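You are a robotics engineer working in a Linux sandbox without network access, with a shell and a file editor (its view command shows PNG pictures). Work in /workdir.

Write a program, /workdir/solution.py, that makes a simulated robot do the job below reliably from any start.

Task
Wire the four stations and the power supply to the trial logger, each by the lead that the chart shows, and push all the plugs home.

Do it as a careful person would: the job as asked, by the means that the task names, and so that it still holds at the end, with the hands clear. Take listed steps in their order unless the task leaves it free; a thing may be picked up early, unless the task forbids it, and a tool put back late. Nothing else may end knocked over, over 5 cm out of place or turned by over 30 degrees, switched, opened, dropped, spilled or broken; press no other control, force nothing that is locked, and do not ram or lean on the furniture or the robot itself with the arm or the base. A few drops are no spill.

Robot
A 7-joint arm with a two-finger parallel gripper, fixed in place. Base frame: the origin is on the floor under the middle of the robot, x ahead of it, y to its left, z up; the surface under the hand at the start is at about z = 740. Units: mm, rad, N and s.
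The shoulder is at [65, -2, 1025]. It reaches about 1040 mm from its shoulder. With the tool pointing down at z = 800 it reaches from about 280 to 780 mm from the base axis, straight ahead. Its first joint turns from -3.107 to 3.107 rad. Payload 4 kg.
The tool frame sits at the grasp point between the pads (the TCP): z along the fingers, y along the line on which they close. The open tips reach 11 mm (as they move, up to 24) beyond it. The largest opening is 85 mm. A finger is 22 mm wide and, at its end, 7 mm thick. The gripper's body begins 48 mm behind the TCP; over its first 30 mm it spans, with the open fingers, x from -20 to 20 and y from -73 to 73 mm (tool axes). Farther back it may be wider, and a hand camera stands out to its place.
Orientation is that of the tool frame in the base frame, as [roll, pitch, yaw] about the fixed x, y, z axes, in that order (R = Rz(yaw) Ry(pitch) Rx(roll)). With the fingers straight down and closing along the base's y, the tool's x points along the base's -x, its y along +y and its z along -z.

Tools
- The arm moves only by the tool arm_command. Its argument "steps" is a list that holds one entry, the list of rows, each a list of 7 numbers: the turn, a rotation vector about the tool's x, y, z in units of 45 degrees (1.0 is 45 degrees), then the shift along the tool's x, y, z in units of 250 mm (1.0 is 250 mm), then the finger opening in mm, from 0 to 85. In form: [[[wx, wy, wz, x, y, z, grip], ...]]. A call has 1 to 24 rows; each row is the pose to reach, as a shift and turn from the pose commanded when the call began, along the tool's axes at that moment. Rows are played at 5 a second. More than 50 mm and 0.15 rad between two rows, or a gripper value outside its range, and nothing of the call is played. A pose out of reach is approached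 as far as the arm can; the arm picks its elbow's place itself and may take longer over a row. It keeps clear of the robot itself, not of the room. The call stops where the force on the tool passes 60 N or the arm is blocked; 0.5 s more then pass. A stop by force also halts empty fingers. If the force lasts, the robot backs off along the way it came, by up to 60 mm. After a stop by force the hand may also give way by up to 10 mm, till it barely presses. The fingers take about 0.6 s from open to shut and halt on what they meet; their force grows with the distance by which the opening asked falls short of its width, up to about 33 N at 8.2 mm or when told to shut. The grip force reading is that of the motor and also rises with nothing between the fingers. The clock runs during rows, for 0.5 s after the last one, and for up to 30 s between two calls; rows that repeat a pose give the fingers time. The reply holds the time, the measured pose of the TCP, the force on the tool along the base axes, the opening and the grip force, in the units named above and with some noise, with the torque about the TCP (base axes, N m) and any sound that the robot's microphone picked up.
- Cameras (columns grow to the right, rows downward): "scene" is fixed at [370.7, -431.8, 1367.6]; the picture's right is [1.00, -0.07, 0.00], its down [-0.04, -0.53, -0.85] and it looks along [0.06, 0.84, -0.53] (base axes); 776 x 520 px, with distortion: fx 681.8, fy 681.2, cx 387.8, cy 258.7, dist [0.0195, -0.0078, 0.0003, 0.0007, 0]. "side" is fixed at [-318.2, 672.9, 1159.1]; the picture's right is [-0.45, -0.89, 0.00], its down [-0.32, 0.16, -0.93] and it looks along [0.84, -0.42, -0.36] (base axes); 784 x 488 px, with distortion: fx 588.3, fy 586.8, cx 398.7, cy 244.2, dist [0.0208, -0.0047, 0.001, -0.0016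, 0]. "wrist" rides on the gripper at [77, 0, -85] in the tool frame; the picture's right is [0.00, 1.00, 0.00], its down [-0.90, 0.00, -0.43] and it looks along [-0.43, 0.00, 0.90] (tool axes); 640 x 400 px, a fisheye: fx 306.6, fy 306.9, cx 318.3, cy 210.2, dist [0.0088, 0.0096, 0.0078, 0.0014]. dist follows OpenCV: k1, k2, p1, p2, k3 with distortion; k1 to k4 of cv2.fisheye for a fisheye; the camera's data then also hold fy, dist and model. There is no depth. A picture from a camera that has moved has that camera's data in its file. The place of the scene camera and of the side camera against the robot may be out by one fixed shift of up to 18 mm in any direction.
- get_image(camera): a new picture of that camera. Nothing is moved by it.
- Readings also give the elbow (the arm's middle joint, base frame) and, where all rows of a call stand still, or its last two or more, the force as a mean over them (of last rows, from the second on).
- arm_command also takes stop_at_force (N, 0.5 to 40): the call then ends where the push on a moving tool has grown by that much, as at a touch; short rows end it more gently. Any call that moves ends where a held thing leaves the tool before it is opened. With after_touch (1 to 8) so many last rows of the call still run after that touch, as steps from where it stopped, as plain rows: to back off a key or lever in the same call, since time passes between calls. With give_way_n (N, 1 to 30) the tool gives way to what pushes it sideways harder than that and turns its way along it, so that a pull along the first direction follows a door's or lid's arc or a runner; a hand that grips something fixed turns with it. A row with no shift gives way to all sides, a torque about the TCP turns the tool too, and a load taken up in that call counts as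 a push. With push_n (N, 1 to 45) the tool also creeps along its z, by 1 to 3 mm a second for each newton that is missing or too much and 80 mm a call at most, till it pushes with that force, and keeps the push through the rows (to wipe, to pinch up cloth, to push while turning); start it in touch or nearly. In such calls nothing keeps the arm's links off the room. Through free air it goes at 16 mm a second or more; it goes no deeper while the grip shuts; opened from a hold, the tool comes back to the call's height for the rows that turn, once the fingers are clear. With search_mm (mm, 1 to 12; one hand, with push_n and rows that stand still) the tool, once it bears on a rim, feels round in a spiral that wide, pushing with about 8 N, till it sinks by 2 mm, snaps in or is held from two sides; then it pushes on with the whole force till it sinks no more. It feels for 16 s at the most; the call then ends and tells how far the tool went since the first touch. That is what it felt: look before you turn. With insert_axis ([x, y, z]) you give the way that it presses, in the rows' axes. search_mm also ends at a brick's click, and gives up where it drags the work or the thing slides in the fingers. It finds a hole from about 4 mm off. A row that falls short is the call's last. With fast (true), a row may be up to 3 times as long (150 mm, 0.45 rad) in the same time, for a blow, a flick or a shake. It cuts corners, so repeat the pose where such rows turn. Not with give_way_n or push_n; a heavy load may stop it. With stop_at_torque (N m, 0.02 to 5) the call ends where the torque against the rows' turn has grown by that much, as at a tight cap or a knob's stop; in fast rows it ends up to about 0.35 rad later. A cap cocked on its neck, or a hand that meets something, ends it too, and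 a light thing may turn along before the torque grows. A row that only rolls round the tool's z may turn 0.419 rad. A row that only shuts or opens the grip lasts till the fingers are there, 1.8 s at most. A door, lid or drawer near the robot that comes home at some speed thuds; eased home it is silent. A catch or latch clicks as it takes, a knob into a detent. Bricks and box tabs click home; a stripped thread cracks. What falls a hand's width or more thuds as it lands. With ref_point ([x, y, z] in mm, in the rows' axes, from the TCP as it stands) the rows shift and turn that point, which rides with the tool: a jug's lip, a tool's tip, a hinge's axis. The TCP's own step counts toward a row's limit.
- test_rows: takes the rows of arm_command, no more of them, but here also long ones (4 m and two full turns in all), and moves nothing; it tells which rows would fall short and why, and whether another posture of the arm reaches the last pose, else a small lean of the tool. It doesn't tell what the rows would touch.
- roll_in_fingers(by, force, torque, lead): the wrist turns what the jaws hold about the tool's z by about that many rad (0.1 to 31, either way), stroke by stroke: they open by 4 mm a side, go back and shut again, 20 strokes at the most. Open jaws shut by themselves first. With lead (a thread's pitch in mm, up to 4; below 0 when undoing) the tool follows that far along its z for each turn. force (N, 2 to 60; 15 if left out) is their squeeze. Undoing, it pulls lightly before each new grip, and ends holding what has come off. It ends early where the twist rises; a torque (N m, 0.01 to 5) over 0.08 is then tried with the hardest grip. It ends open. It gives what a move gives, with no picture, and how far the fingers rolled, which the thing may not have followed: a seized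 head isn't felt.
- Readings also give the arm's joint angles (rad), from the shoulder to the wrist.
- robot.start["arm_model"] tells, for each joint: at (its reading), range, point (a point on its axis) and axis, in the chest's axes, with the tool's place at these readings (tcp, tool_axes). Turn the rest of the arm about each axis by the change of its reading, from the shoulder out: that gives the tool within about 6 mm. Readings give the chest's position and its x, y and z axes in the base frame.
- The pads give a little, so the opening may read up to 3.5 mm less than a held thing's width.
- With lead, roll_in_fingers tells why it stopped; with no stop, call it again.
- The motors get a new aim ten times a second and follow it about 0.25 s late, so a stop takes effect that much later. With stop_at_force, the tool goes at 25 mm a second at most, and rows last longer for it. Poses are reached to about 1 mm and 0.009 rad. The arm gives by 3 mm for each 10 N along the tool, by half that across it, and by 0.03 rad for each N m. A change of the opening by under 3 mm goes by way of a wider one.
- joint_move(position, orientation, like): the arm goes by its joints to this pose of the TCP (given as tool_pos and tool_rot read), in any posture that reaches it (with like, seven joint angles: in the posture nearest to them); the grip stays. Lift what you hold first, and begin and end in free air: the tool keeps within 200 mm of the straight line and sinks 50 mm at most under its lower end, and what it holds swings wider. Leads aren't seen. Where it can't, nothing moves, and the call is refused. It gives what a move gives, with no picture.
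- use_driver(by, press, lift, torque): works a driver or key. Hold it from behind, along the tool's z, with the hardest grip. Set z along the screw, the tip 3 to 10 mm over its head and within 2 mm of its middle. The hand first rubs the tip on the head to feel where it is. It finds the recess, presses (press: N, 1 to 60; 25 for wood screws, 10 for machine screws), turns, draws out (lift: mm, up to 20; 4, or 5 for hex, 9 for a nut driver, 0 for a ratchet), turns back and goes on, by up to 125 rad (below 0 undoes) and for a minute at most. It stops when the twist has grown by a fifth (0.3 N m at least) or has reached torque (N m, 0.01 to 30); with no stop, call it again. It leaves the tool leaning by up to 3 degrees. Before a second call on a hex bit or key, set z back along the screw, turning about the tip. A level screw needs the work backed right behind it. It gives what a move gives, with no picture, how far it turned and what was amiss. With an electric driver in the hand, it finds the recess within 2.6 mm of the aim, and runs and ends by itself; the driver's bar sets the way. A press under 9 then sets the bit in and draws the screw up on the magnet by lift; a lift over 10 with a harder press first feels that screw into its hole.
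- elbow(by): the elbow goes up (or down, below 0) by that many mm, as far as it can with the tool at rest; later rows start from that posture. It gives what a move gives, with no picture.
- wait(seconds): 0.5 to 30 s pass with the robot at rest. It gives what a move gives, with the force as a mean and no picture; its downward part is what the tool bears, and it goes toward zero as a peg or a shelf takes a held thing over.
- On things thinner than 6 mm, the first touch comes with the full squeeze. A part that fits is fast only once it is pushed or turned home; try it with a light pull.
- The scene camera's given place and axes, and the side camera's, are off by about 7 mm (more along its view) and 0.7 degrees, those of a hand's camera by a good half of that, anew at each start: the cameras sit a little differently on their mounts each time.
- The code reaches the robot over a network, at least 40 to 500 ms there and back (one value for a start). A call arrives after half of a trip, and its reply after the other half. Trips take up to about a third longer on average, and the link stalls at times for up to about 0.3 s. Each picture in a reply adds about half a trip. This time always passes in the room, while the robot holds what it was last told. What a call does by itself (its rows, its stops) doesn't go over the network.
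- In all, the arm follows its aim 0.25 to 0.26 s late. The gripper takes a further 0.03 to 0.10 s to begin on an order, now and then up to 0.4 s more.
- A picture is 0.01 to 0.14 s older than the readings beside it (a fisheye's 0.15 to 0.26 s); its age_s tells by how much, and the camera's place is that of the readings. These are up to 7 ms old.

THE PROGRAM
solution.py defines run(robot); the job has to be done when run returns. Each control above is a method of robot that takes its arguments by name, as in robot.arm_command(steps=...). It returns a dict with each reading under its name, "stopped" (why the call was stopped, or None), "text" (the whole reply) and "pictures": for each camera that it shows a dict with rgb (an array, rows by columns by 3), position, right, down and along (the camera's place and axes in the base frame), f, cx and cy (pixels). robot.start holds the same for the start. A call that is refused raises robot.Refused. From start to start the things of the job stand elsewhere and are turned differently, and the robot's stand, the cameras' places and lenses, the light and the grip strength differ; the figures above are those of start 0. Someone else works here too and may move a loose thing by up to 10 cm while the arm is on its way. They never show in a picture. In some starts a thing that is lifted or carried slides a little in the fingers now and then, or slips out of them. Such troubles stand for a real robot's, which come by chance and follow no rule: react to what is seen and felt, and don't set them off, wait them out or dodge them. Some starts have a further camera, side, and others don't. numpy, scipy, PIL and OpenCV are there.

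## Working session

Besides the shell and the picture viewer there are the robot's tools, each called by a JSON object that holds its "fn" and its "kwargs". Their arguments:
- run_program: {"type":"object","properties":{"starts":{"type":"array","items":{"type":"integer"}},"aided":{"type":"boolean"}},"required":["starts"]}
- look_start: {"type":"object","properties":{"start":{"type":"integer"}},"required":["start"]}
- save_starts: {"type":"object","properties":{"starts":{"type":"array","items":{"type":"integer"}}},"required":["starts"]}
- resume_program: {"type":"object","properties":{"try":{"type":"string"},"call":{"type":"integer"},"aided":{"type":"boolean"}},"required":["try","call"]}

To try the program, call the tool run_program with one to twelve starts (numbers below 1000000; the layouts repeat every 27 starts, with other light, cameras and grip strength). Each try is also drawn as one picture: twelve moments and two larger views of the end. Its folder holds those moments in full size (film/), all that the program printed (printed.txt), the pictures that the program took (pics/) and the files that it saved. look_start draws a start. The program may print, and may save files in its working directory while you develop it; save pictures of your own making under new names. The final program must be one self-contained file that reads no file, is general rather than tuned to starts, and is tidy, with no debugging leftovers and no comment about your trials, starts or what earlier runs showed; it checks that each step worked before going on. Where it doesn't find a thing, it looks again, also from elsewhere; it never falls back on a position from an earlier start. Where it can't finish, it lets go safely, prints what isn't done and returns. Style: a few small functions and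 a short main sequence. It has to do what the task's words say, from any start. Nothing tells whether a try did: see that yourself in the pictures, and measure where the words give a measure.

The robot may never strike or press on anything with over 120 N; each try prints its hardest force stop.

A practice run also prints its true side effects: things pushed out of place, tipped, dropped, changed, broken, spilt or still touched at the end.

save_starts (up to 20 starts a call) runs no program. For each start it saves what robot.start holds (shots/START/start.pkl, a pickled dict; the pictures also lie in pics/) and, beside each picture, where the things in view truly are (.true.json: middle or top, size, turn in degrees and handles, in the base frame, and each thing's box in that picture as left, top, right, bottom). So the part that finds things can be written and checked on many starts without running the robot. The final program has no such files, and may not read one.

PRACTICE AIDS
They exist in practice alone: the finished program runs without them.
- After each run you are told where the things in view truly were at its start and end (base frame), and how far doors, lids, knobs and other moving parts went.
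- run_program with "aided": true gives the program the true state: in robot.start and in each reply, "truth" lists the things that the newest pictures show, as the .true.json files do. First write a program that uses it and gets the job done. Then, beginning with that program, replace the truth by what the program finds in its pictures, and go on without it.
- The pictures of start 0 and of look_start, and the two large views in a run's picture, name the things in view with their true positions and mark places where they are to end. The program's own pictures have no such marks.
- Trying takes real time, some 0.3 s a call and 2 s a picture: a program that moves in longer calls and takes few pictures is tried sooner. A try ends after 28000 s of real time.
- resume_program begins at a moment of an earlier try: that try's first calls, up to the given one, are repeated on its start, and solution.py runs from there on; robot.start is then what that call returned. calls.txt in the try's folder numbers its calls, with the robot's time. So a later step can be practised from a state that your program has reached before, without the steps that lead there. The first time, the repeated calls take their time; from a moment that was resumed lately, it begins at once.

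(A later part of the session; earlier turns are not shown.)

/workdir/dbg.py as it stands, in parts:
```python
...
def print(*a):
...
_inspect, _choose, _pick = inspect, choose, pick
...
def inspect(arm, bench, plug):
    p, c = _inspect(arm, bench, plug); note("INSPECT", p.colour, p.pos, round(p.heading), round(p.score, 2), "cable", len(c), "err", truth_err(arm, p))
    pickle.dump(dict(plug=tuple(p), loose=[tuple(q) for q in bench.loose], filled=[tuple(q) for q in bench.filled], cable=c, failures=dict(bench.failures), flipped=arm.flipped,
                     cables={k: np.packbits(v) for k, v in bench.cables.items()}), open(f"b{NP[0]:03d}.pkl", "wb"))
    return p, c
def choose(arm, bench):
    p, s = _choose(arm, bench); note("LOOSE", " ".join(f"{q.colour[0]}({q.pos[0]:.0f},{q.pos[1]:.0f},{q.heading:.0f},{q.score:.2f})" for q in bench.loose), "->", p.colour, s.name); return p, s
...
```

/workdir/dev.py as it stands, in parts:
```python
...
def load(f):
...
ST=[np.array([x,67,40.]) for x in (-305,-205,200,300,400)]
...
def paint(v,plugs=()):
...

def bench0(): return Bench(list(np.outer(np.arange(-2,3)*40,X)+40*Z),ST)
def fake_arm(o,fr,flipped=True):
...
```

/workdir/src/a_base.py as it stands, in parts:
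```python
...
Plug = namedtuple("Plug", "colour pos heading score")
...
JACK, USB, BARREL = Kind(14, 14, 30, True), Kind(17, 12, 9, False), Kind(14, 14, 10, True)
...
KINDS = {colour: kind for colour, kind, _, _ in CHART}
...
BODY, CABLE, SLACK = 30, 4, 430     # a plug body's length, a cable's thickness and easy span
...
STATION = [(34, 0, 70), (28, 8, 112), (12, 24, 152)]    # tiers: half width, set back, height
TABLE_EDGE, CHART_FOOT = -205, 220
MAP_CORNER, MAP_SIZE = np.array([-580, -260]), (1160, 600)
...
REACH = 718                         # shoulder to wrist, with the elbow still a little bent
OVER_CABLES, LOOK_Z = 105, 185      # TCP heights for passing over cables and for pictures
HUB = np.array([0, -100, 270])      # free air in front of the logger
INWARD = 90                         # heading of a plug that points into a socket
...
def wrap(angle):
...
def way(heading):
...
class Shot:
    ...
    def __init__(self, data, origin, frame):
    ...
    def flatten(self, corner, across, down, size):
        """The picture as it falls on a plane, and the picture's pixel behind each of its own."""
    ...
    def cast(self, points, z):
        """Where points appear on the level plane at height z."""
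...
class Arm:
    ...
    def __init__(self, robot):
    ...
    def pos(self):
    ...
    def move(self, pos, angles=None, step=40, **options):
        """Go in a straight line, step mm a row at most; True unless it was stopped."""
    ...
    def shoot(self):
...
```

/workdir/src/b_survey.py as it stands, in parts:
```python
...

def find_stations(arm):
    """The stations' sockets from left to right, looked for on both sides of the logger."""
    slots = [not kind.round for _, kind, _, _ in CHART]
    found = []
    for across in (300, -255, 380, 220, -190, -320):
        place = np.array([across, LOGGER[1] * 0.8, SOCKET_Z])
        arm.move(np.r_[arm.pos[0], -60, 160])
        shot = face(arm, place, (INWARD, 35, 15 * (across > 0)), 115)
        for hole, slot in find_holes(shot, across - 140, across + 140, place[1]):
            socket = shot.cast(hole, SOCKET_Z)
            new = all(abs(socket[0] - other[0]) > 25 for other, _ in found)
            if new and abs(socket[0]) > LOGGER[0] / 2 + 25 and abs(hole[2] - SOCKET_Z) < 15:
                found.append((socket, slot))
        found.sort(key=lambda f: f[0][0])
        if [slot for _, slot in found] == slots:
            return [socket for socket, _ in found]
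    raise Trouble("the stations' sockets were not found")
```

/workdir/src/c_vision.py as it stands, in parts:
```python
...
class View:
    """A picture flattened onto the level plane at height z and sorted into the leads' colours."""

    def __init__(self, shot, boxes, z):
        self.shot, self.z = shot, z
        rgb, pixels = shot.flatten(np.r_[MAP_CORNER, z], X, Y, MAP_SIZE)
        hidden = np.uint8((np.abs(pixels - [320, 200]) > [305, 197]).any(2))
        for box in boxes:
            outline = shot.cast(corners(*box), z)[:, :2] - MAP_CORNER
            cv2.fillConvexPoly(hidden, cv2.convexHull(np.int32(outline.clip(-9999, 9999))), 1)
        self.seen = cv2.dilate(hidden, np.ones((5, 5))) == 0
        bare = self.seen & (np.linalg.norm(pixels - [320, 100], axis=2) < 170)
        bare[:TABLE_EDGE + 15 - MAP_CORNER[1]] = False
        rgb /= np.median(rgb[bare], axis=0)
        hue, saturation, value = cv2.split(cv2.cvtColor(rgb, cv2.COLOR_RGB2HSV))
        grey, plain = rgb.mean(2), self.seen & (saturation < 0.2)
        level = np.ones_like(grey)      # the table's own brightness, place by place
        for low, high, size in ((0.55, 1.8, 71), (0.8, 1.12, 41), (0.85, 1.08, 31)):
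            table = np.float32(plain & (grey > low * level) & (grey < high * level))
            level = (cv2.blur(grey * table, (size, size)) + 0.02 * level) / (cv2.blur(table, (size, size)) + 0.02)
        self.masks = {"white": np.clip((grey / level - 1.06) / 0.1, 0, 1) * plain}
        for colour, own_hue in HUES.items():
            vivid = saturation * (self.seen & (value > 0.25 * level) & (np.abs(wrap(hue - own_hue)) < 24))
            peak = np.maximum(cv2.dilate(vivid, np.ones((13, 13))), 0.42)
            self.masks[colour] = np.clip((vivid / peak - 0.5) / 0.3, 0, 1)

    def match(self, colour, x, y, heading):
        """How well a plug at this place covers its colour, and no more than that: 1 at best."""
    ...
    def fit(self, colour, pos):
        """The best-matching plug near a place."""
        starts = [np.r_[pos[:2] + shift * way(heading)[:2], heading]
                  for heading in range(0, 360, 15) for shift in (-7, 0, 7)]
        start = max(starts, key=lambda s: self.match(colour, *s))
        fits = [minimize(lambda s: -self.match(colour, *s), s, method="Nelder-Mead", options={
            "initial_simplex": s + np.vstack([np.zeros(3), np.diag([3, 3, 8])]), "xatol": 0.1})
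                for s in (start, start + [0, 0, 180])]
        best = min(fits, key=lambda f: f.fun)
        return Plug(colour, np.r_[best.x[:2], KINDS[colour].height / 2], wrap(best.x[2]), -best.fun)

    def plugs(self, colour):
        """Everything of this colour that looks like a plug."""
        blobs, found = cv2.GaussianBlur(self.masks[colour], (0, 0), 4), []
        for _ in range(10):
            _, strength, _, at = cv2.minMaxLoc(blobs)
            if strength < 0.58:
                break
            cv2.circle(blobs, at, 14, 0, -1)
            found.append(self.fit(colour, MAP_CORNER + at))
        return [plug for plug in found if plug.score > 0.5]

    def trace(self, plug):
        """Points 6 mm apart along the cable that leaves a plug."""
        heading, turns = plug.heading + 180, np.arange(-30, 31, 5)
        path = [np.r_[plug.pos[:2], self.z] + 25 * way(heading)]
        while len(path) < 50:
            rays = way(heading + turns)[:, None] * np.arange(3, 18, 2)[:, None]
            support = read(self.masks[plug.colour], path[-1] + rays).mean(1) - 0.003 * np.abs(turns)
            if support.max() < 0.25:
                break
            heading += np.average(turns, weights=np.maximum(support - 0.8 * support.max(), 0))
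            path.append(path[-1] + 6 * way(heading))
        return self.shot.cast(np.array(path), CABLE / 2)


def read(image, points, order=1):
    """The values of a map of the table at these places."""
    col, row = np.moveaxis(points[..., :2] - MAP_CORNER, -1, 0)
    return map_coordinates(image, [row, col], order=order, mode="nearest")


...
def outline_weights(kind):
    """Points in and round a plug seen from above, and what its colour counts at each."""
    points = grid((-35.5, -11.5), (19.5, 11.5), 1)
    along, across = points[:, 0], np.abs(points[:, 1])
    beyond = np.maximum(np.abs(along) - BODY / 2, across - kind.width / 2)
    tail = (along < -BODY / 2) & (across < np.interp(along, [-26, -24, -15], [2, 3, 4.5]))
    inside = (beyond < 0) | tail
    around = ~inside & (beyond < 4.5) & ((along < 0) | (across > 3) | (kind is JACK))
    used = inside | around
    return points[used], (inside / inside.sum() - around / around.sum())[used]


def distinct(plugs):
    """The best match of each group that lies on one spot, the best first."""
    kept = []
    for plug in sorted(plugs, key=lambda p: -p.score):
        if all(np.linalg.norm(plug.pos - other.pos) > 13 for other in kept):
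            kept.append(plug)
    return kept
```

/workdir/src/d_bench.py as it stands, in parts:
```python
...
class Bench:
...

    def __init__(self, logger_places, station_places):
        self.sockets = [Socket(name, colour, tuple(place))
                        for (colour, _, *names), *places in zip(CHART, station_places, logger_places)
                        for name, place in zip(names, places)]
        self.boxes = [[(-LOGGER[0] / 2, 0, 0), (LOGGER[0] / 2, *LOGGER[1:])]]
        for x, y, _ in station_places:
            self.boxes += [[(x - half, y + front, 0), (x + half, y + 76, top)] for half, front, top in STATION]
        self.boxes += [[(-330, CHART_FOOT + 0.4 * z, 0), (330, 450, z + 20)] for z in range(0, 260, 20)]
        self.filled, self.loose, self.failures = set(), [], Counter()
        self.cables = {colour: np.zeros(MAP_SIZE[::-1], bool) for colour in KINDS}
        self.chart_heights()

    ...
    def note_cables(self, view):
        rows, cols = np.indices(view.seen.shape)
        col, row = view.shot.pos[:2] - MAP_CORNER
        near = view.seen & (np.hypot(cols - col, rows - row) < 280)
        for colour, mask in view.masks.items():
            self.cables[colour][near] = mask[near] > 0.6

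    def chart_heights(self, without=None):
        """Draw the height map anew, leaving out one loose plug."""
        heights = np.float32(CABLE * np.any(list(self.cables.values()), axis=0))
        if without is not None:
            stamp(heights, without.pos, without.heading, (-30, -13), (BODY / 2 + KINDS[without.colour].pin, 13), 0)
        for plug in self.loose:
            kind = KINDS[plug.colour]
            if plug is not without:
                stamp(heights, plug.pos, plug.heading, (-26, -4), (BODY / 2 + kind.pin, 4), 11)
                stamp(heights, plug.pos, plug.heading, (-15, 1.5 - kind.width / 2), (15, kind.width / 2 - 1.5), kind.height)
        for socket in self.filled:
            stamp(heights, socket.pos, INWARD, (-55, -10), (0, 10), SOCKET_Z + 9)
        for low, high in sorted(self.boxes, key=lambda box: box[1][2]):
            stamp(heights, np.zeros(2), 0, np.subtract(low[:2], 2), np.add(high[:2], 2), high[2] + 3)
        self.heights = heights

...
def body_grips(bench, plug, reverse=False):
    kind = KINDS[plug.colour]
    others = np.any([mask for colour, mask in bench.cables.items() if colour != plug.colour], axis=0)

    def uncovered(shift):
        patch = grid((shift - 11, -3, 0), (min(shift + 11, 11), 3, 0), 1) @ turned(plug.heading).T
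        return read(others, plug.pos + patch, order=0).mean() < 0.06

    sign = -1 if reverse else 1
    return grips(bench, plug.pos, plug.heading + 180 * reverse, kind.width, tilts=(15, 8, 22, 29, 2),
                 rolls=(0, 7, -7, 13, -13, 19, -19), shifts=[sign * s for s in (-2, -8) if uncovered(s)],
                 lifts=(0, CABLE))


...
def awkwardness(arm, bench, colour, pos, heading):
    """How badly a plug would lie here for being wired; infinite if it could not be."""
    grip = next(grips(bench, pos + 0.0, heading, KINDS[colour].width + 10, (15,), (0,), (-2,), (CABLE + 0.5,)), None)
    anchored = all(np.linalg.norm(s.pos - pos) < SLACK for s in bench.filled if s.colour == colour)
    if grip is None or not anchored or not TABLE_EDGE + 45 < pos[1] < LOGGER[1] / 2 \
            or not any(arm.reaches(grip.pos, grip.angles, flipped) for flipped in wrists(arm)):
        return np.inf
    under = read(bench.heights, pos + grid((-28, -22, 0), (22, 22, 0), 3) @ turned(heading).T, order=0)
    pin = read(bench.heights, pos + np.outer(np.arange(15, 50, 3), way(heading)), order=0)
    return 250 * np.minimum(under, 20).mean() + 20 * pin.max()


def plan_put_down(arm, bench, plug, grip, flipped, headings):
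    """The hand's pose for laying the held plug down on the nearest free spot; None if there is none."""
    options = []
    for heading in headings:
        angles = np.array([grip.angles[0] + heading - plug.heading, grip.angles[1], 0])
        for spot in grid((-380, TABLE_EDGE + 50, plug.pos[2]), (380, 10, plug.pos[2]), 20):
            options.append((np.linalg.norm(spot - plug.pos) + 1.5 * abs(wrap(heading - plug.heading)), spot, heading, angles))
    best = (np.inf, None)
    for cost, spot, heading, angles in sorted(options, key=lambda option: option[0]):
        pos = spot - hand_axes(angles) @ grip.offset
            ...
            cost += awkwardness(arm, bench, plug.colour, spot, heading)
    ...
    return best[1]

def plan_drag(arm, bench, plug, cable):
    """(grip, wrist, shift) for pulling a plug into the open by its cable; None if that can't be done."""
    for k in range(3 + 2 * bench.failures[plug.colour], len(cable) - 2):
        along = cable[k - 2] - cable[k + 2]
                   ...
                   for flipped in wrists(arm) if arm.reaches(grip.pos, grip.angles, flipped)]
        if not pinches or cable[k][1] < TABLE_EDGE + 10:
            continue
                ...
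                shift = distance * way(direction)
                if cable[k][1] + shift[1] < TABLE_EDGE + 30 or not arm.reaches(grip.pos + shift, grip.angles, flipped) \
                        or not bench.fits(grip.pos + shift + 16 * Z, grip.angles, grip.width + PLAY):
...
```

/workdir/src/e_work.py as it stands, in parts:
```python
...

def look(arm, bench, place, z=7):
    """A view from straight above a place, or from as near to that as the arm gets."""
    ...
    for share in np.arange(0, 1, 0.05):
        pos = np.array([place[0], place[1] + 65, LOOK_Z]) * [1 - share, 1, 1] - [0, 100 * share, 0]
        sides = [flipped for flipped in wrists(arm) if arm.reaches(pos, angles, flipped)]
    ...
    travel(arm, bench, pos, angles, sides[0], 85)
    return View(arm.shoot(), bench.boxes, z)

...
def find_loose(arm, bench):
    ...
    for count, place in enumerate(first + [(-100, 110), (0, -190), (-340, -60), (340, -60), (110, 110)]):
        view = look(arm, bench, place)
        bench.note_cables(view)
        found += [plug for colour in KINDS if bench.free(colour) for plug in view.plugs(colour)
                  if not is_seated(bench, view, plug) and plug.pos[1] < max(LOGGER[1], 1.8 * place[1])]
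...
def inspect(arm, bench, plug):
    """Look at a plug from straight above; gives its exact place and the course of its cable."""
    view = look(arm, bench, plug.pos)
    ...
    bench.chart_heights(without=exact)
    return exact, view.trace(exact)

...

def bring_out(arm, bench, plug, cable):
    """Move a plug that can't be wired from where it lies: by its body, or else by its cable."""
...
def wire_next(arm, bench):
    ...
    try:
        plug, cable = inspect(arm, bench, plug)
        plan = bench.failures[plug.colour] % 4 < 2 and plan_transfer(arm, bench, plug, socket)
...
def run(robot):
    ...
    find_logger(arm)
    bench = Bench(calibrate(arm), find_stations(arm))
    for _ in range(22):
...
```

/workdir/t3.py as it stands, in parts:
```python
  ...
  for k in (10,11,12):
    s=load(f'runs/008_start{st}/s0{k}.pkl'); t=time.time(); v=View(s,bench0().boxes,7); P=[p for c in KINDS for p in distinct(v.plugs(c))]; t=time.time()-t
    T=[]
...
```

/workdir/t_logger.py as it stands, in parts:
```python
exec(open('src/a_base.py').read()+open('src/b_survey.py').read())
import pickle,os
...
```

{"fn": "run_program", "kwargs": {"starts": [0], "aided": true}}

```text
start 0: the program ran to its end; ended at 518 s after 236 calls; force stops 0; side effects: none; picture: runs/009_start0/film.png
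truly, at the start (base frame, mm): red lead middle [260.0, 497.0, 742.0]; red plug middle [349.0, 365.0, 747.0], turned -139.0 degrees; red plug middle [376.0, 389.0, 747.0], turned -139.0 degrees; yellow lead middle [234.0, 637.0, 742.0]; yellow plug middle [310.0, 498.0, 747.0], turned -145.0 degrees; yellow plug middle [340.0, 519.0, 747.0], turned -145.0 degrees; green lead middle [186.0, 429.0, 742.0]; green plug middle [297.0, 315.0, 747.0], turned -129.0 degrees; green plug middle [320.0, 343.0, 747.0], turned -129.0 degrees; blue lead middle [474.0, 123.0, 742.0]; blue plug middle [362.0, 221.0, 746.0], turned 42.0 degrees; blue plug middle [389.0, 245.0, 746.0], turned 41.0 degrees; white lead middle [677.0, 163.0, 742.0]; white plug middle [558.0, 240.0, 747.0], turned 64.0 degrees; white plug middle [573.0, 272.0, 747.0], turned 64.0 degrees
truly, at the end (base frame, mm): red lead middle [230.0, 457.0, 757.0]; red plug middle [274.0, 634.0, 780.0], turned -45.0 degrees; red plug middle [385.0, 428.0, 780.0], turned -45.0 degrees; yellow lead middle [261.0, 392.0, 756.0]; yellow plug middle [414.0, 400.0, 780.0], turned -45.0 degrees; yellow plug middle [344.0, 563.0, 780.0], turned -45.0 degrees; green lead middle [451.0, 205.0, 758.0]; green plug middle [630.0, 277.0, 780.0], turned -45.0 degrees; green plug middle [442.0, 371.0, 780.0], turned -45.0 degrees; blue lead middle [500.0, 165.0, 758.0]; blue plug middle [463.0, 335.0, 781.0], turned -44.0 degrees; blue plug middle [694.0, 199.0, 780.0], turned -46.0 degrees; white lead middle [573.0, 150.0, 760.0]; white plug middle [765.0, 129.0, 780.0], turned -45.0 degrees; white plug middle [491.0, 307.0, 781.0], turned -45.0 degrees; wiring chart middle [705.0, 558.0, 873.0], turned -52.0 degrees
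yellow plug brought into the open
left: []
```

View /workdir/runs/009_start0/film.png

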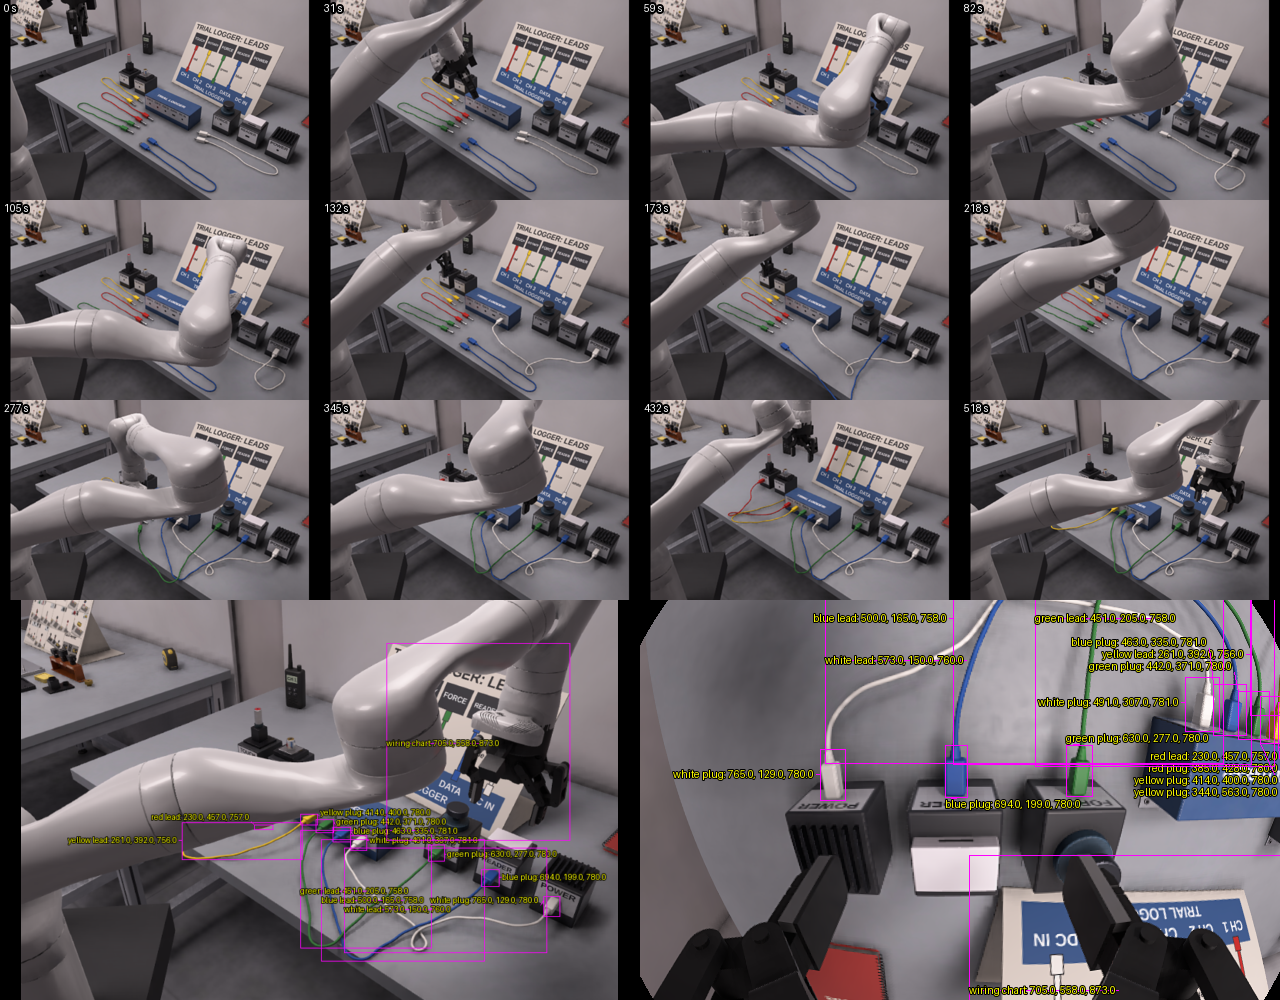

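```bash
cd /workdir; grep -E "^(LOOSE|INSPECT|GRIP|PRINT|REPOSE)" runs/009_start0/log.txt | cut -c1-230; grep -E "push_home" runs/009_start0/log.txt | sed 's/<transfer<wire_next//; s/q\[[^]]*\]//' | cut -c1-170
```

```text
REPOSE find_logger t13 p[  -0.1 -100.2  270.1] a[90.  25.   0.1] F[-0.1  0.2 -0.3] gap 85.4 q[-0.2  1.  -2.   2.  -1.8 -1.5 -1.2]   
LOOSE r(-70,-73,-2,0.82) r(-71,-36,-4,0.74) y(-196,-5,-10,0.71) y(-189,30,-11,0.66) g(-71,-147,6,0.84) g(-79,-111,6,0.83) b(50,-167,176,0.88) b(53,-131,176,0.86) w(175,-13,-164,0.86) w(35,-186,180,0.82) -> white POWER
INSPECT white [174.4 -15.7   7. ] -161 0.92 cable 50 err (array([ 1.5, -0.2, -0.5]), 0, 90)
GRIP [181.2 -13.4  26.6] [-161.   15.    0.] [-1.9 -0.  20.8] True
PRINT white plug is home in POWER
LOOSE r(-70,-73,-2,0.83) r(-71,-37,-4,0.75) y(-196,-5,-10,0.71) y(-190,30,-12,0.67) g(-71,-147,6,0.85) g(-75,-111,7,0.82) b(50,-167,177,0.89) b(53,-131,176,0.86) w(167,21,-176,0.83) -> white DC IN
INSPECT white [166.9  17.2   7. ] -172 0.93 cable 48 err (array([ 1.8, -0.5, -0.5]), 0, 90)
GRIP [172.1  15.4  27.8] [-172.3    8.     7. ] [-2.  -0.  21.5] True
PRINT white plug is home in DC IN
LOOSE r(-70,-73,-2,0.82) r(-71,-37,-4,0.75) y(-195,-5,-10,0.70) y(-190,30,-11,0.65) g(-71,-148,6,0.86) g(-75,-112,7,0.84) b(50,-167,176,0.88) b(52,-131,176,0.87) -> blue READER
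INSPECT blue [  52.3 -131.1    6. ] 177 0.88 cable 50 err (array([ 0.3, -0.5, -0.5]), 1, 90)
GRIP [  59.8 -131.5   26.6] [176.8  15.    0. ] [-1.9  0.  21.9] True
PRINT blue plug is home in READER
LOOSE r(-70,-73,-2,0.84) r(-71,-37,-4,0.74) y(-196,-5,-10,0.72) y(-190,30,-11,0.67) g(-71,-147,6,0.86) g(-75,-111,7,0.85) b(51,-168,172,0.88) -> blue DATA
INSPECT blue [  50.5 -167.4    6. ] 172 0.89 cable 50 err (array([ 0.8, -0.9, -0.5]), 0, 90)
GRIP [  58.  -168.4   26.6] [172.3  15.    0. ] [-1.9 -0.  21.9] True
PRINT blue plug is home in DATA
LOOSE r(-70,-73,-2,0.83) r(-71,-37,-4,0.74) y(-196,-5,-10,0.72) y(-190,30,-11,0.66) g(-71,-147,6,0.86) g(-75,-111,7,0.84) -> green FORCE
INSPECT green [ -72.2 -147.     7. ] 6 0.87 cable 50 err (array([-0.6,  1.6, -0.5]), 0, 90)
GRIP [ -79.4 -147.7   26.6] [ 6.1 15.   0. ] [-1.9 -0.  20.8] False
REPOSE travel<pick<pick<transfer t233 p[   0.2 -100.   269.6] a[89.8 15.   0.1] F[ 0.7 -0.7  0.4] gap 84.8 q[-0.   1.1 -2.   1.8  1.2  1.7  2. ]   
PRINT green plug is home in FORCE
LOOSE r(-70,-70,3,0.83) r(-72,-37,-4,0.74) y(-196,-6,-10,0.72) y(-190,30,-11,0.65) g(-32,-109,130,0.70) -> green CH 3
INSPECT green [ -28.8 -110.     7. ] 126 0.86 cable 11 err (array([ 1.2,  0. , -0.5]), 0, 90)
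GRIP [ -24.6 -115.8   26.6] [126.2  15.    0. ] [-1.9  0.  20.8] False
PRINT green plug is home in CH 3
LOOSE r(-71,-70,1,0.85) r(-72,-37,-4,0.75) y(-196,-5,-10,0.72) y(-190,30,-11,0.66) -> red TOUCH
INSPECT red [-72.5 -69.5   7. ] 0 0.9 cable 50 err (array([-1.6,  0.7, -0.5]), 1, 90)
GRIP [-79.8 -69.5  26.6] [-0. 15.  0.] [-1.9  0.  20.8] False
PRINT red plug is home in TOUCH
LOOSE r(-130,-41,5,0.76) y(-195,-5,-9,0.72) y(-190,30,-11,0.66) -> red CH 1
INSPECT red [-130.7  -41.1    7. ] 3 0.91 cable 50 err (array([-1. ,  1.1, -0.5]), 0, 90)
GRIP [-138.   -41.4   26.6] [ 2.8 15.   0. ] [-1.9  0.  20.8] False
PRINT red plug is home in CH 1
LOOSE y(-196,-6,-10,0.72) y(-190,30,-11,0.66) -> yellow CH 2
INSPECT yellow [-192.5   -6.6    7. ] -10 0.89 cable 50 err (array([-0.8,  0.6, -0.5]), 0, 90)
GRIP [-199.6   -5.4   26.6] [-9.7 15.   0. ] [-1.9  0.  20.8] False
PRINT yellow plug is home in CH 2
LOOSE y(-148,76,78,0.83) -> yellow ROTARY
INSPECT yellow [-149.3   72.     7. ] 77 0.9 cable 8 err (array([ 0.7,  1.2, -0.5]), 0, 90)
GRIP [-159.5   28.7   25. ] [77.8  2.   0. ] [-0. -0. 23.] False
PRINT yellow plug brought into the open
LOOSE y(-215,30,66,0.70) -> yellow ROTARY
INSPECT yellow [-215.8   27.5    7. ] 63 0.88 cable 7 err (array([ 0.1,  1.7, -0.5]), 1, 89)
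GRIP [-219.1   21.    26.6] [62.6 15.   0. ] [-1.9 -0.  20.8] False
PRINT yellow plug is home in ROTARY
REPOSE travel<look t514 p[ -0.3 -99.5 270.4] a[90.2 15.   0.1] F[0.5 0.1 0.9] gap 85.2 q[-0.1  1.1 -2.   1.8 -1.9 -1.7 -1.1]   
PRINT left: []
move<push_home t75 p[400.7  39.2  59.7] a[89.8 15.1  0.3] F[ 1.9 -2.3  0. ] gap 13.9    
push_home t77 p[400.7  47.3  60.2] a[90.1 14.6  0.2] F[ 0.1 -8.   1.5] gap 13.9  snap  
move<push_home t120 p[ 81.1 -28.   60.1] a[90.   8.3 -0.1] F[ 2.3 -0.5 -0.1] gap 14.3    stopped in row 7: the force on the tool changed by as much as was asked; the comm
push_home t124 p[ 81.5 -18.1  61.1] a[90.3  5.5 -0.8] F[ 1.4 -8.9  1.1] gap 14.3  snap [5.4, 4.9, 1.0] stopped in row 3: it sank and bears again, or is held from two side
move<push_home t156 p[300.3  37.5  61.4] a[89.5 15.1  0.3] F[-0.1  0.1  0.3] gap 17.2    stopped in row 7: the force on the tool changed by as much as was asked; the comm
push_home t164 p[301.2  45.2  62.9] a[89.5 12.4 -1.4] F[ 0.6 -8.2  1. ] gap 16.7  snap [5.0, 3.9, 1.1] stopped in row 3: it sank and bears again, or is held from two side
move<push_home t198 p[ 40.6 -29.4  61.9] a[90.1 14.9 -0.1] F[-0.   0.7 -0.2] gap 17.4    stopped in row 7: the force on the tool changed by as much as was asked; the comm
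push_home t202 p[ 41.2 -20.2  63.6] a[90.2 11.1 -0.6] F[ 0.5 -8.5  1. ] gap 16.8  snap [5.4, 4.8, 1.5] stopped in row 3: it sank and bears again, or is held from two side
move<push_home t252 p[200.4  18.   59.8] a[90.  14.7  0.2] F[ 0.5  0.5 -0.5] gap 13.8    stopped in row 7: the force on the tool changed by as much as was asked; the comm
push_home t262 p[201.   45.6  61.1] a[90.1 12.1 -0.5] F[ 0.3 -9.6  0.9] gap 13.8  snap [8.9, 8.2, 0.7] stopped in row 3: it sank and bears again, or is held from two side
move<push_home t291 p[  0.6 -48.6  59.5] a[89.9 15.2  0. ] F[-0.3  0.1 -0.1] gap 13.9    
push_home t292 p[  0.7 -33.7  60.2] a[89.6 14.9 -0.1] F[ 1.5 -2.8  1.4] gap 13.9    
move<push_home t294 p[  0.9 -21.3  60.1] a[89.9 14.2 -0. ] F[  2.8 -20.7   6.4] gap 13.9  snap  
move<push_home t330 p[-304.5   17.2   59.7] a[89.8 15.4 -0. ] F[ 0.2 -0.5  0.5] gap 14.2    stopped in row 7: the force on the tool changed by as much as was asked; the c
push_home t335 p[-305.3   40.2   61.1] a[89.6 13.4  2.3] F[ 2.1 -7.2  2.1] gap 14.2   [7.1, 7.7, 0.7] stopped in row 3: it sank and bears again, or is held from two sides
move<push_home t337 p[-305.4   43.1   60.5] a[89.7 12.6  2.6] F[-0.1 -0.   0.4] gap 14.2  snap  stopped in row 5: the force on the tool changed by as much as was asked; t
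move<push_home t369 p[-79.6 -49.9  60.4] a[89.8 14.7 -0.2] F[ 1.8  0.6 -0.3] gap 14.0    stopped in row 7: the force on the tool changed by as much as was asked; the comm
push_home t376 p[-79.2 -25.7  61.8] a[90.2 12.8  0.3] F[ 1.2 -8.6  1. ] gap 14.0   [7.2, 6.5, 1.0] stopped in row 3: it sank and bears again, or is held from two sides; t
move<push_home t378 p[-79.  -22.6  61. ] a[90.4 12.1  0.1] F[ 0.6 -0.3 -0.7] gap 14.0  snap  stopped in row 5: the force on the tool changed by as much as was asked; the 
move<push_home t414 p[-39.7 -47.2  60. ] a[89.9 14.7  0.6] F[ 1.9 -1.1 -0.1] gap 13.9    
push_home t416 p[-39.7 -35.3  60.1] a[89.9 14.6  0.6] F[ 2.7 -3.3  1. ] gap 13.9    
move<push_home t418 p[-39.5 -23.   59.5] a[90.  14.1  0.9] F[ 1.7 -3.1  0.2] gap 13.9  snap  stopped in row 8: the force on the tool changed by as much as was asked; the 
move<push_home t484 p[-205.3   17.1   59.3] a[90.3 15.2 -0.1] F[ 1.6 -0.5  0.1] gap 13.9    stopped in row 7: the force on the tool changed by as much as was asked; the c
push_home t492 p[-204.3   45.3   60.5] a[90.6 13.3  0.5] F[ 2.1 -6.3 -0.1] gap 13.9  snap [9.1, 8.7, 1.0] stopped in row 3: it sank and bears again, or is held from two s
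```

```bash
cd /workdir; grep SHOT runs/009_start0/log.txt | awk '{printf "%s:%s ",$2,substr($3,1,12)}'; cat > t5.py <<'E'
from dev import *
R=sys.argv[1]; ims=[]; b=bench0()
for k in sys.argv[2:]:
    s=load(f'{R}/s{int(k):03d}.pkl'); v=View(s,b.boxes,7); P=[p for c in KINDS for p in distinct(v.plugs(c))]
    print(k,' '.join(f"{q.colour[0]}({q.pos[0]:.0f},{q.pos[1]:.0f},{q.heading:.0f},{q.score:.2f})" for q in P))
    a,m=paint(v,P); x=int(np.clip(s.pos[0]+580-330,0,500)); ims.append(np.hstack([np.pad(s.rgb,((0,40),(0,0),(0,0))),a[160:,x:x+660],m[160:,x:x+660]]))
cv2.imwrite('view/a.png',cv2.resize(np.vstack(ims),None,fx=.85,fy=.85,interpolation=cv2.INTER_AREA)[...,::-1])
E
python3 t5.py runs/009_start0 10 11 12
```

```text
1:find_logger 2:face<calibra 3:face<calibra 4:face<calibra 5:face<calibra 6:face<calibra 7:face<calibra 8:face<find_st 9:face<find_st 10:look<find_lo 11:look<find_lo 12:look<inspect 13:look<find_lo 14:look<find_lo 15:look<inspect 16:look<find_lo 17:look<find_lo 18:look<inspect 19:look<find_lo 20:look<find_lo 21:look<inspect 22:look<find_lo 23:look<find_lo 24:look<inspect 25:look<find_lo 26:look<find_lo 27:look<inspect 28:look<find_lo 29:look<find_lo 30:look<inspect 31:look<find_lo 32:look<find_lo 33:look<inspect 34:look<find_lo 35:look<find_lo 36:look<inspect 37:look<find_lo 38:look<find_lo 39:look<inspect 40:look<find_lo 41:look<find_lo 42:look<inspect 43:look 44:look 45:look 10 r(-70,-73,-2,0.82) r(-67,-37,-1,0.72) y(-187,32,-2,0.58) y(-193,-6,-7,0.54) g(-71,-147,6,0.84) g(-75,-111,7,0.82) b(50,-167,176,0.88) b(53,-131,176,0.86) w(179,-15,-162,0.83) w(-285,-187,0,0.81) w(167,20,-161,0.80) w(-312,-187,-180,0.78)
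11 r(-74,-73,-4,0.82) r(-71,-36,-4,0.74) y(-196,-5,-10,0.71) y(-189,30,-11,0.66) g(-75,-147,7,0.84) g(-79,-111,6,0.83) b(51,-130,176,0.85) b(49,-166,177,0.84) w(175,-13,-164,0.86) w(35,-186,180,0.82) w(163,22,-165,0.82) w(-99,-187,-180,0.78) w(-41,-186,0,0.78) w(-71,-186,-0,0.69)
12 r(-71,-38,-5,0.84) r(-74,-74,-6,0.79) r(515,315,-148,0.51) g(-76,-111,6,0.59) w(174,-16,-161,0.92) w(162,19,-162,0.91) w(154,208,-0,0.52)
```

View /workdir/view/a.png

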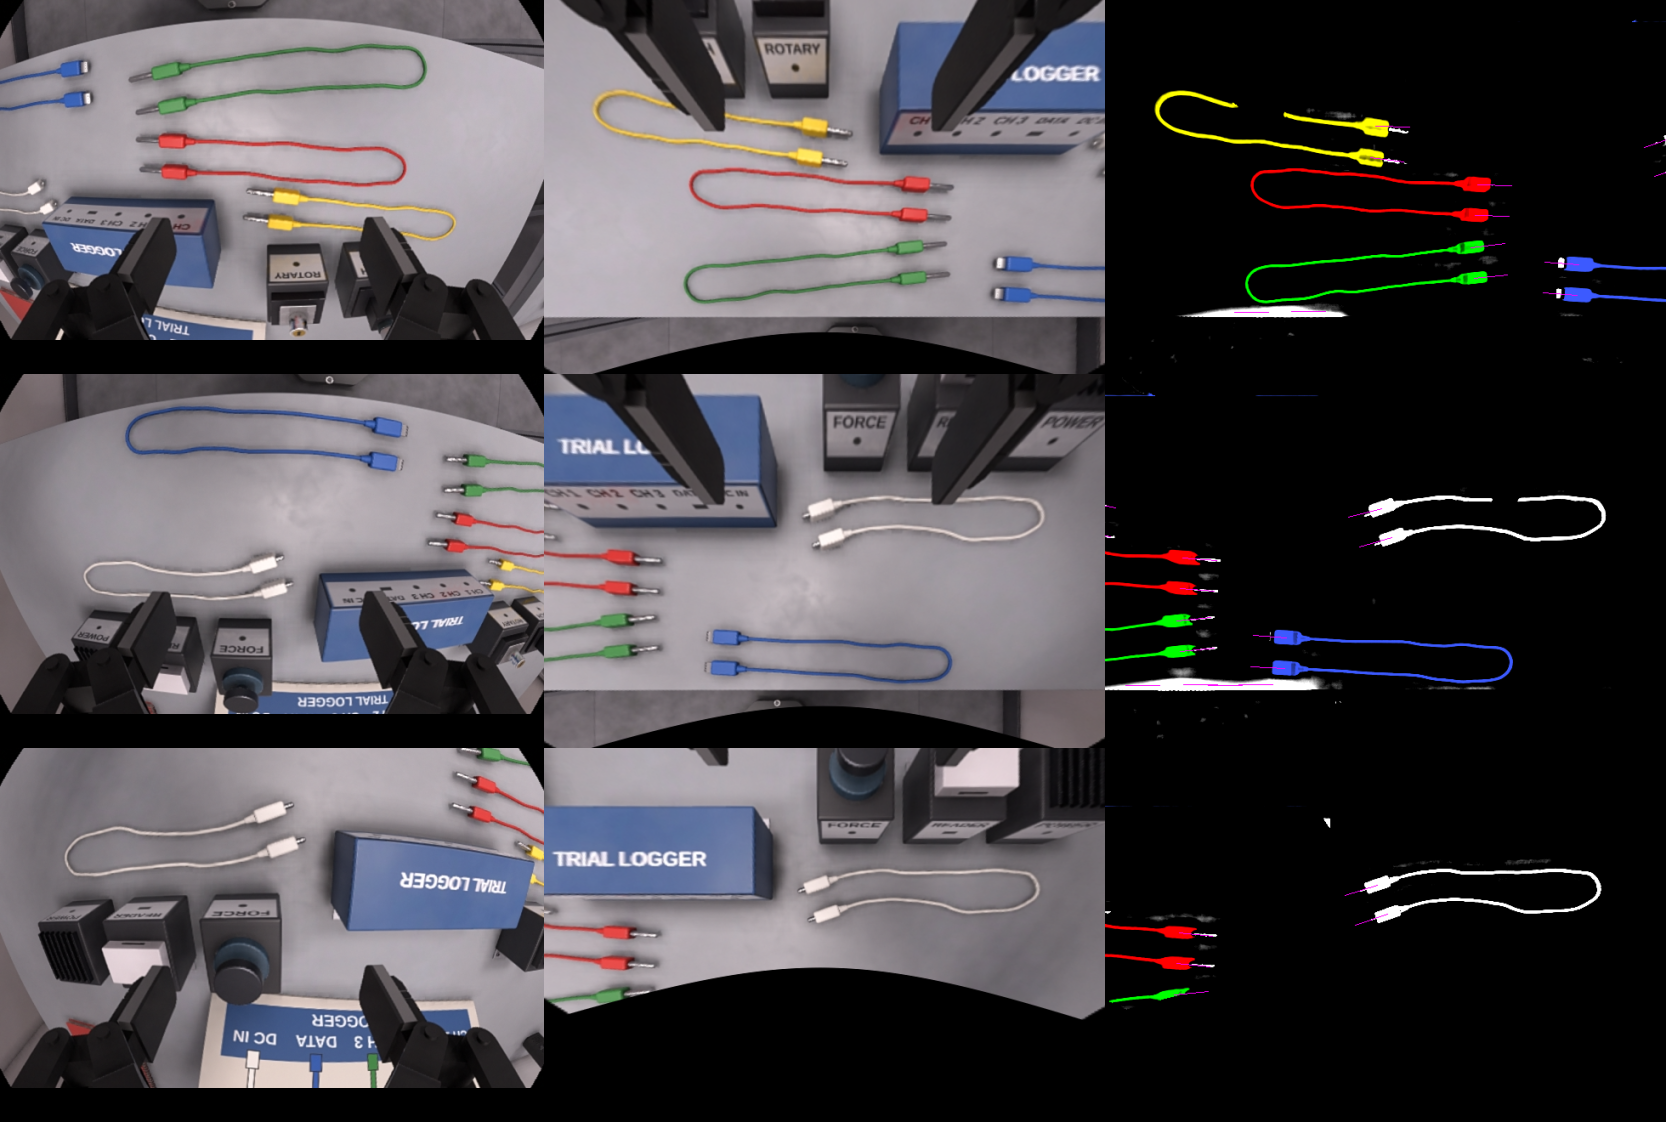

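```bash
cd /workdir; python3 - <<'E'
s=open('src/c_vision.py').read()
s=s.replace('def __init__(self, shot, boxes, z):','def __init__(self, shot, bench, z):').replace('for box in boxes:','for box in bench.boxes:')
s=s.replace('''        bare = self.seen & (np.linalg.norm(pixels - [320, 100], axis=2) < 170)
        bare[:TABLE_EDGE + 15 - MAP_CORNER[1]] = False
        rgb /= np.median(rgb[bare], axis=0)
''','''        self.spots = np.moveaxis(np.indices(hidden.shape)[::-1], 0, -1) + MAP_CORNER
        edge = shot.cast(np.array([0, bench.edge + 4, 0]), z)[1]
        on_table = self.seen & (self.spots[..., 1] > edge)
        rgb /= np.median(rgb[on_table & (np.linalg.norm(pixels - [320, 100], axis=2) < 170)], axis=0)
''')
s=s.replace('table = np.float32(plain & ','table = np.float32(on_table & plain & ')
s=s.replace('''        return Plug(colour, np.r_[best.x[:2], KINDS[colour].height / 2], wrap(best.x[2]), -best.fun)''',
'''        pos = self.shot.cast(np.r_[best.x[:2], self.z], KINDS[colour].height / 2)
        return Plug(colour, pos, wrap(best.x[2]), -best.fun)''')
a=s.index('    def trace('); b=s.index('def read(')
s=s[:a].rstrip()+'\n\n\n'+s[b:]
s=s.replace('''    around = ~inside & (beyond < 4.5) & ((along < 0) | (across > 3) | (kind is JACK))
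    used = inside | around
    return points[used], (inside / inside.sum() - around / around.sum())[used]
''','''    around = ~inside & (beyond < 4.5)
    ends = around & (across < kind.width / 2)
    ahead = ends & (along > 0) & ((across > 3) | (kind is JACK))
    zones = [(1, inside), (-0.55, around & ~ends), (-0.3, ahead), (-0.3, ends & (along < 0))]
    weights = sum(weight * zone / zone.sum() for weight, zone in zones)
    return points[weights != 0], weights[weights != 0]
''')
s=s.replace('plug.score > 0.5]','plug.score > 0.42]')
s=s.replace('def distinct(','''def trace(mask, plug):
    """Points 6 mm apart along the cable that leaves a plug."""
    heading, turns = plug.heading + 180, np.arange(-30, 31, 5)
    path = [np.r_[plug.pos[:2], CABLE / 2] + 25 * way(heading)]
    while len(path) < 50:
        rays = way(heading + turns)[:, None] * np.arange(3, 22, 2)[:, None]
        support = read(mask, path[-1] + rays).mean(1) - 0.003 * np.abs(turns)
        if support.max() < 0.2:
            break
        heading += np.average(turns, weights=np.maximum(support - 0.8 * support.max(), 0))
        path.append(path[-1] + 6 * way(heading))
        across = path[-1] + np.outer(np.arange(-3, 4), way(heading + 90))
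        path[-1] = np.average(across, axis=0, weights=read(mask, across) + 0.1)
    return np.array(path)


def distinct(''')
open('src/c_vision.py','w').write(s)

s=open('src/b_survey.py').read()
s=s.replace('''def find_stations(''','''def find_edge(arm):
    """How far in front of the logger the table ends: where the brightness steps down most."""
    arm.move(np.array([0, -110, 220]), (INWARD, 0, 0))
    flat, _ = arm.shoot().flatten(np.array([-200, -250, 0]), X, Y, (400, 130))
    profile = np.median(flat.mean(2), axis=1)
    return int(np.argmax(np.abs(profile[4:] - profile[:-4]))) + 2 - 250


def find_stations(''')
open('src/b_survey.py','w').write(s)

s=open('src/a_base.py').read()
s=s.replace('TABLE_EDGE, CHART_FOOT = -205, 220','CHART_FOOT = 220                    # the chart leans back from about here')
s=s.replace('OVER_CABLES, LOOK_Z = 105, 185      # TCP heights for passing over cables and for pictures','OVER_CABLES = 105                   # TCP height at which the fingers pass over every cable')
open('src/a_base.py','w').write(s)

s=open('src/d_bench.py').read()
s=s.replace('def __init__(self, logger_places, station_places):\n','def __init__(self, logger_places, station_places, edge):\n        self.edge = edge\n')
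s=s.replace('TABLE_EDGE + 45','bench.edge + 40').replace('TABLE_EDGE + 50','bench.edge + 45').replace('TABLE_EDGE + 10','bench.edge + 8').replace('TABLE_EDGE + 30','bench.edge + 25')
s=s.replace('np.zeros(MAP_SIZE[::-1], bool)','np.zeros(MAP_SIZE[::-1], np.float32)')
s=s.replace('''        rows, cols = np.indices(view.seen.shape)
        col, row = view.shot.pos[:2] - MAP_CORNER
        near = view.seen & (np.hypot(cols - col, rows - row) < 280)
''','''        near = view.seen & (np.linalg.norm(view.spots - view.shot.pos[:2], axis=2) < 1.1 * view.shot.pos[2])
''').replace('= mask[near] > 0.6','= mask[near]')
s=s.replace('np.float32(CABLE * np.any(list(self.cables.values()), axis=0))','np.float32(CABLE * (np.max(list(self.cables.values()), axis=0) > 0.7))')
s=s.replace('np.any([mask for colour, mask in bench.cables.items() if colour != plug.colour], axis=0)','np.any([mask > 0.7 for colour, mask in bench.cables.items() if colour != plug.colour], axis=0)')
s=s.replace('def plan_drag(arm, bench, plug, cable):','def plan_drag(arm, bench, plug):').replace('''    for k in range(3 + 2 *''','''    cable = trace(bench.cables[plug.colour], plug)
    for k in range(3 + 2 *''')
s=s.replace('pos + 0.0,','pos,')
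open('src/d_bench.py','w').write(s)

s=open('src/e_work.py').read()
s=s.replace('def look(arm, bench, place, z=7):','def look(arm, bench, place, height=185, z=3):').replace('place[1] + 65, LOOK_Z]','place[1] + 70, height]').replace('View(arm.shoot(), bench.boxes, z)','View(arm.shoot(), bench, z)')
s=s.replace('''        view = look(arm, bench, place)
        bench.note_cables(view)
        found''','''        view = look(arm, bench, place, 230)
        bench.note_cables(view)
        found''')
s=s.replace('; gives its exact place and the course of its cable.',', for its exact place and what lies round it.').replace('return exact, view.trace(exact)','return exact')
s=s.replace('def bring_out(arm, bench, plug, cable):','def bring_out(arm, bench, plug):').replace('plan_drag(arm, bench, plug, cable)','plan_drag(arm, bench, plug)').replace('plug, cable = inspect','plug = inspect').replace('bring_out(arm, bench, plug, cable)','bring_out(arm, bench, plug)')
s=s.replace('find_stations(arm))','find_stations(arm), find_edge(arm))')
open('src/e_work.py','w').write(s)
s=open('dev.py').read().replace('+40*Z),ST)','+40*Z),ST,-195)'); open('dev.py','w').write(s)
s=open('t5.py').read().replace('View(s,b.boxes,7)','View(s,b,3)'); open('t5.py','w').write(s)
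s=open('t3.py').read().replace('bench0().boxes,7','bench0(),3'); open('t3.py','w').write(s)
s=open('dbg.py').read().replace('p, c = _inspect(arm, bench, plug);','p = _inspect(arm, bench, plug); c = trace(bench.cables[p.colour], p);').replace('    return p, c\n','    return p\n').replace('np.packbits(v)','cv2.imencode(".png", np.uint8(v * 255))[1]').replace('flipped=arm.flipped,','flipped=arm.flipped, edge=bench.edge, origin=arm.origin, frame=arm.frame,')
open('dbg.py','w').write(s)
E
python3 t5.py runs/009_start0 10 11 12 31 40 41 | cut -c1-300; cat > t6.py <<'E'
from dev import *
b=bench0()
for f in sys.argv[1:]:
    s=load(f); v=View(s,b,40); o=''
    for k in b.sockets:
        if abs(k.pos[0]-s.pos[0])<115:
            ys=np.arange(-8,25,.5); sc=[max(v.match(k.colour,k.pos[0]+dx,k.pos[1]-15-y,90) for dx in (-2,0,2)) for y in ys]
            o+=f' {k.name}:{ys[np.argmax(sc)]}/{max(sc):.2f}'
    print(s.pos,o)
E
python3 t6.py runs/009_start0/s04[345].pkl; python3 t5.py runs/009_start0 43 44 45 >/dev/null
```

```text
10 r(-70,-73,-2,0.71) r(-67,-36,-0,0.64) y(-187,32,-1,0.58) y(-193,-5,-5,0.53) g(-71,-148,6,0.77) g(-75,-111,7,0.73) b(51,-167,177,0.79) b(53,-131,176,0.78) w(172,22,-165,0.63) w(178,-15,-162,0.60)
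11 r(-75,-72,-3,0.70) r(-73,-35,-0,0.66) y(-205,-3,-6,0.57) y(-200,35,-0,0.55) g(-79,-111,8,0.74) g(-76,-147,7,0.73) b(48,-167,177,0.76) b(50,-130,176,0.75) w(175,-13,-164,0.83) w(163,21,-164,0.77)
12 r(-72,-38,-6,0.72) r(-75,-74,-7,0.70) g(-75,-110,6,0.53) w(174,-16,-161,0.92) w(162,19,-162,0.92) w(154,209,-0,0.58)
31 r(-130,-41,4,0.74) y(-193,-5,-6,0.58) y(-187,32,-2,0.55) g(25,-22,90,0.57) g(255,45,72,0.51) b(75,-21,90,0.56) w(121,-8,88,0.65) w(120,-46,-90,0.47)
40 r(-68,-21,84,0.55) y(-216,31,66,0.55) y(-22,-21,83,0.55) g(25,-21,90,0.58) g(254,45,72,0.48) g(130,-212,-46,0.44) b(74,-21,90,0.56) w(122,-7,87,0.63) w(151,-76,-33,0.52) w(119,-43,-96,0.48) w(121,-27,-98,0.46) w(214,201,3,0.43)
41 r(-118,-5,-37,0.57) y(-71,-21,94,0.60) y(-210,25,55,0.49) g(-24,-21,97,0.50) b(22,-20,96,0.48) w(435,52,71,0.64) w(427,35,-114,0.58) w(66,-20,100,0.53)
[-257.1  -25.9  263.2]  TOUCH:17.5/0.52 ROTARY:17.5/0.53
[ -2.2 -23.9 262.4]  CH 1:6.5/0.72 CH 2:6.5/0.77 CH 3:6.5/0.69 DATA:6.5/0.75 DC IN:6.5/0.73
[297.3 -25.8 263.1]  FORCE:17.5/0.46 READER:17.5/0.50 POWER:17.5/0.56
```

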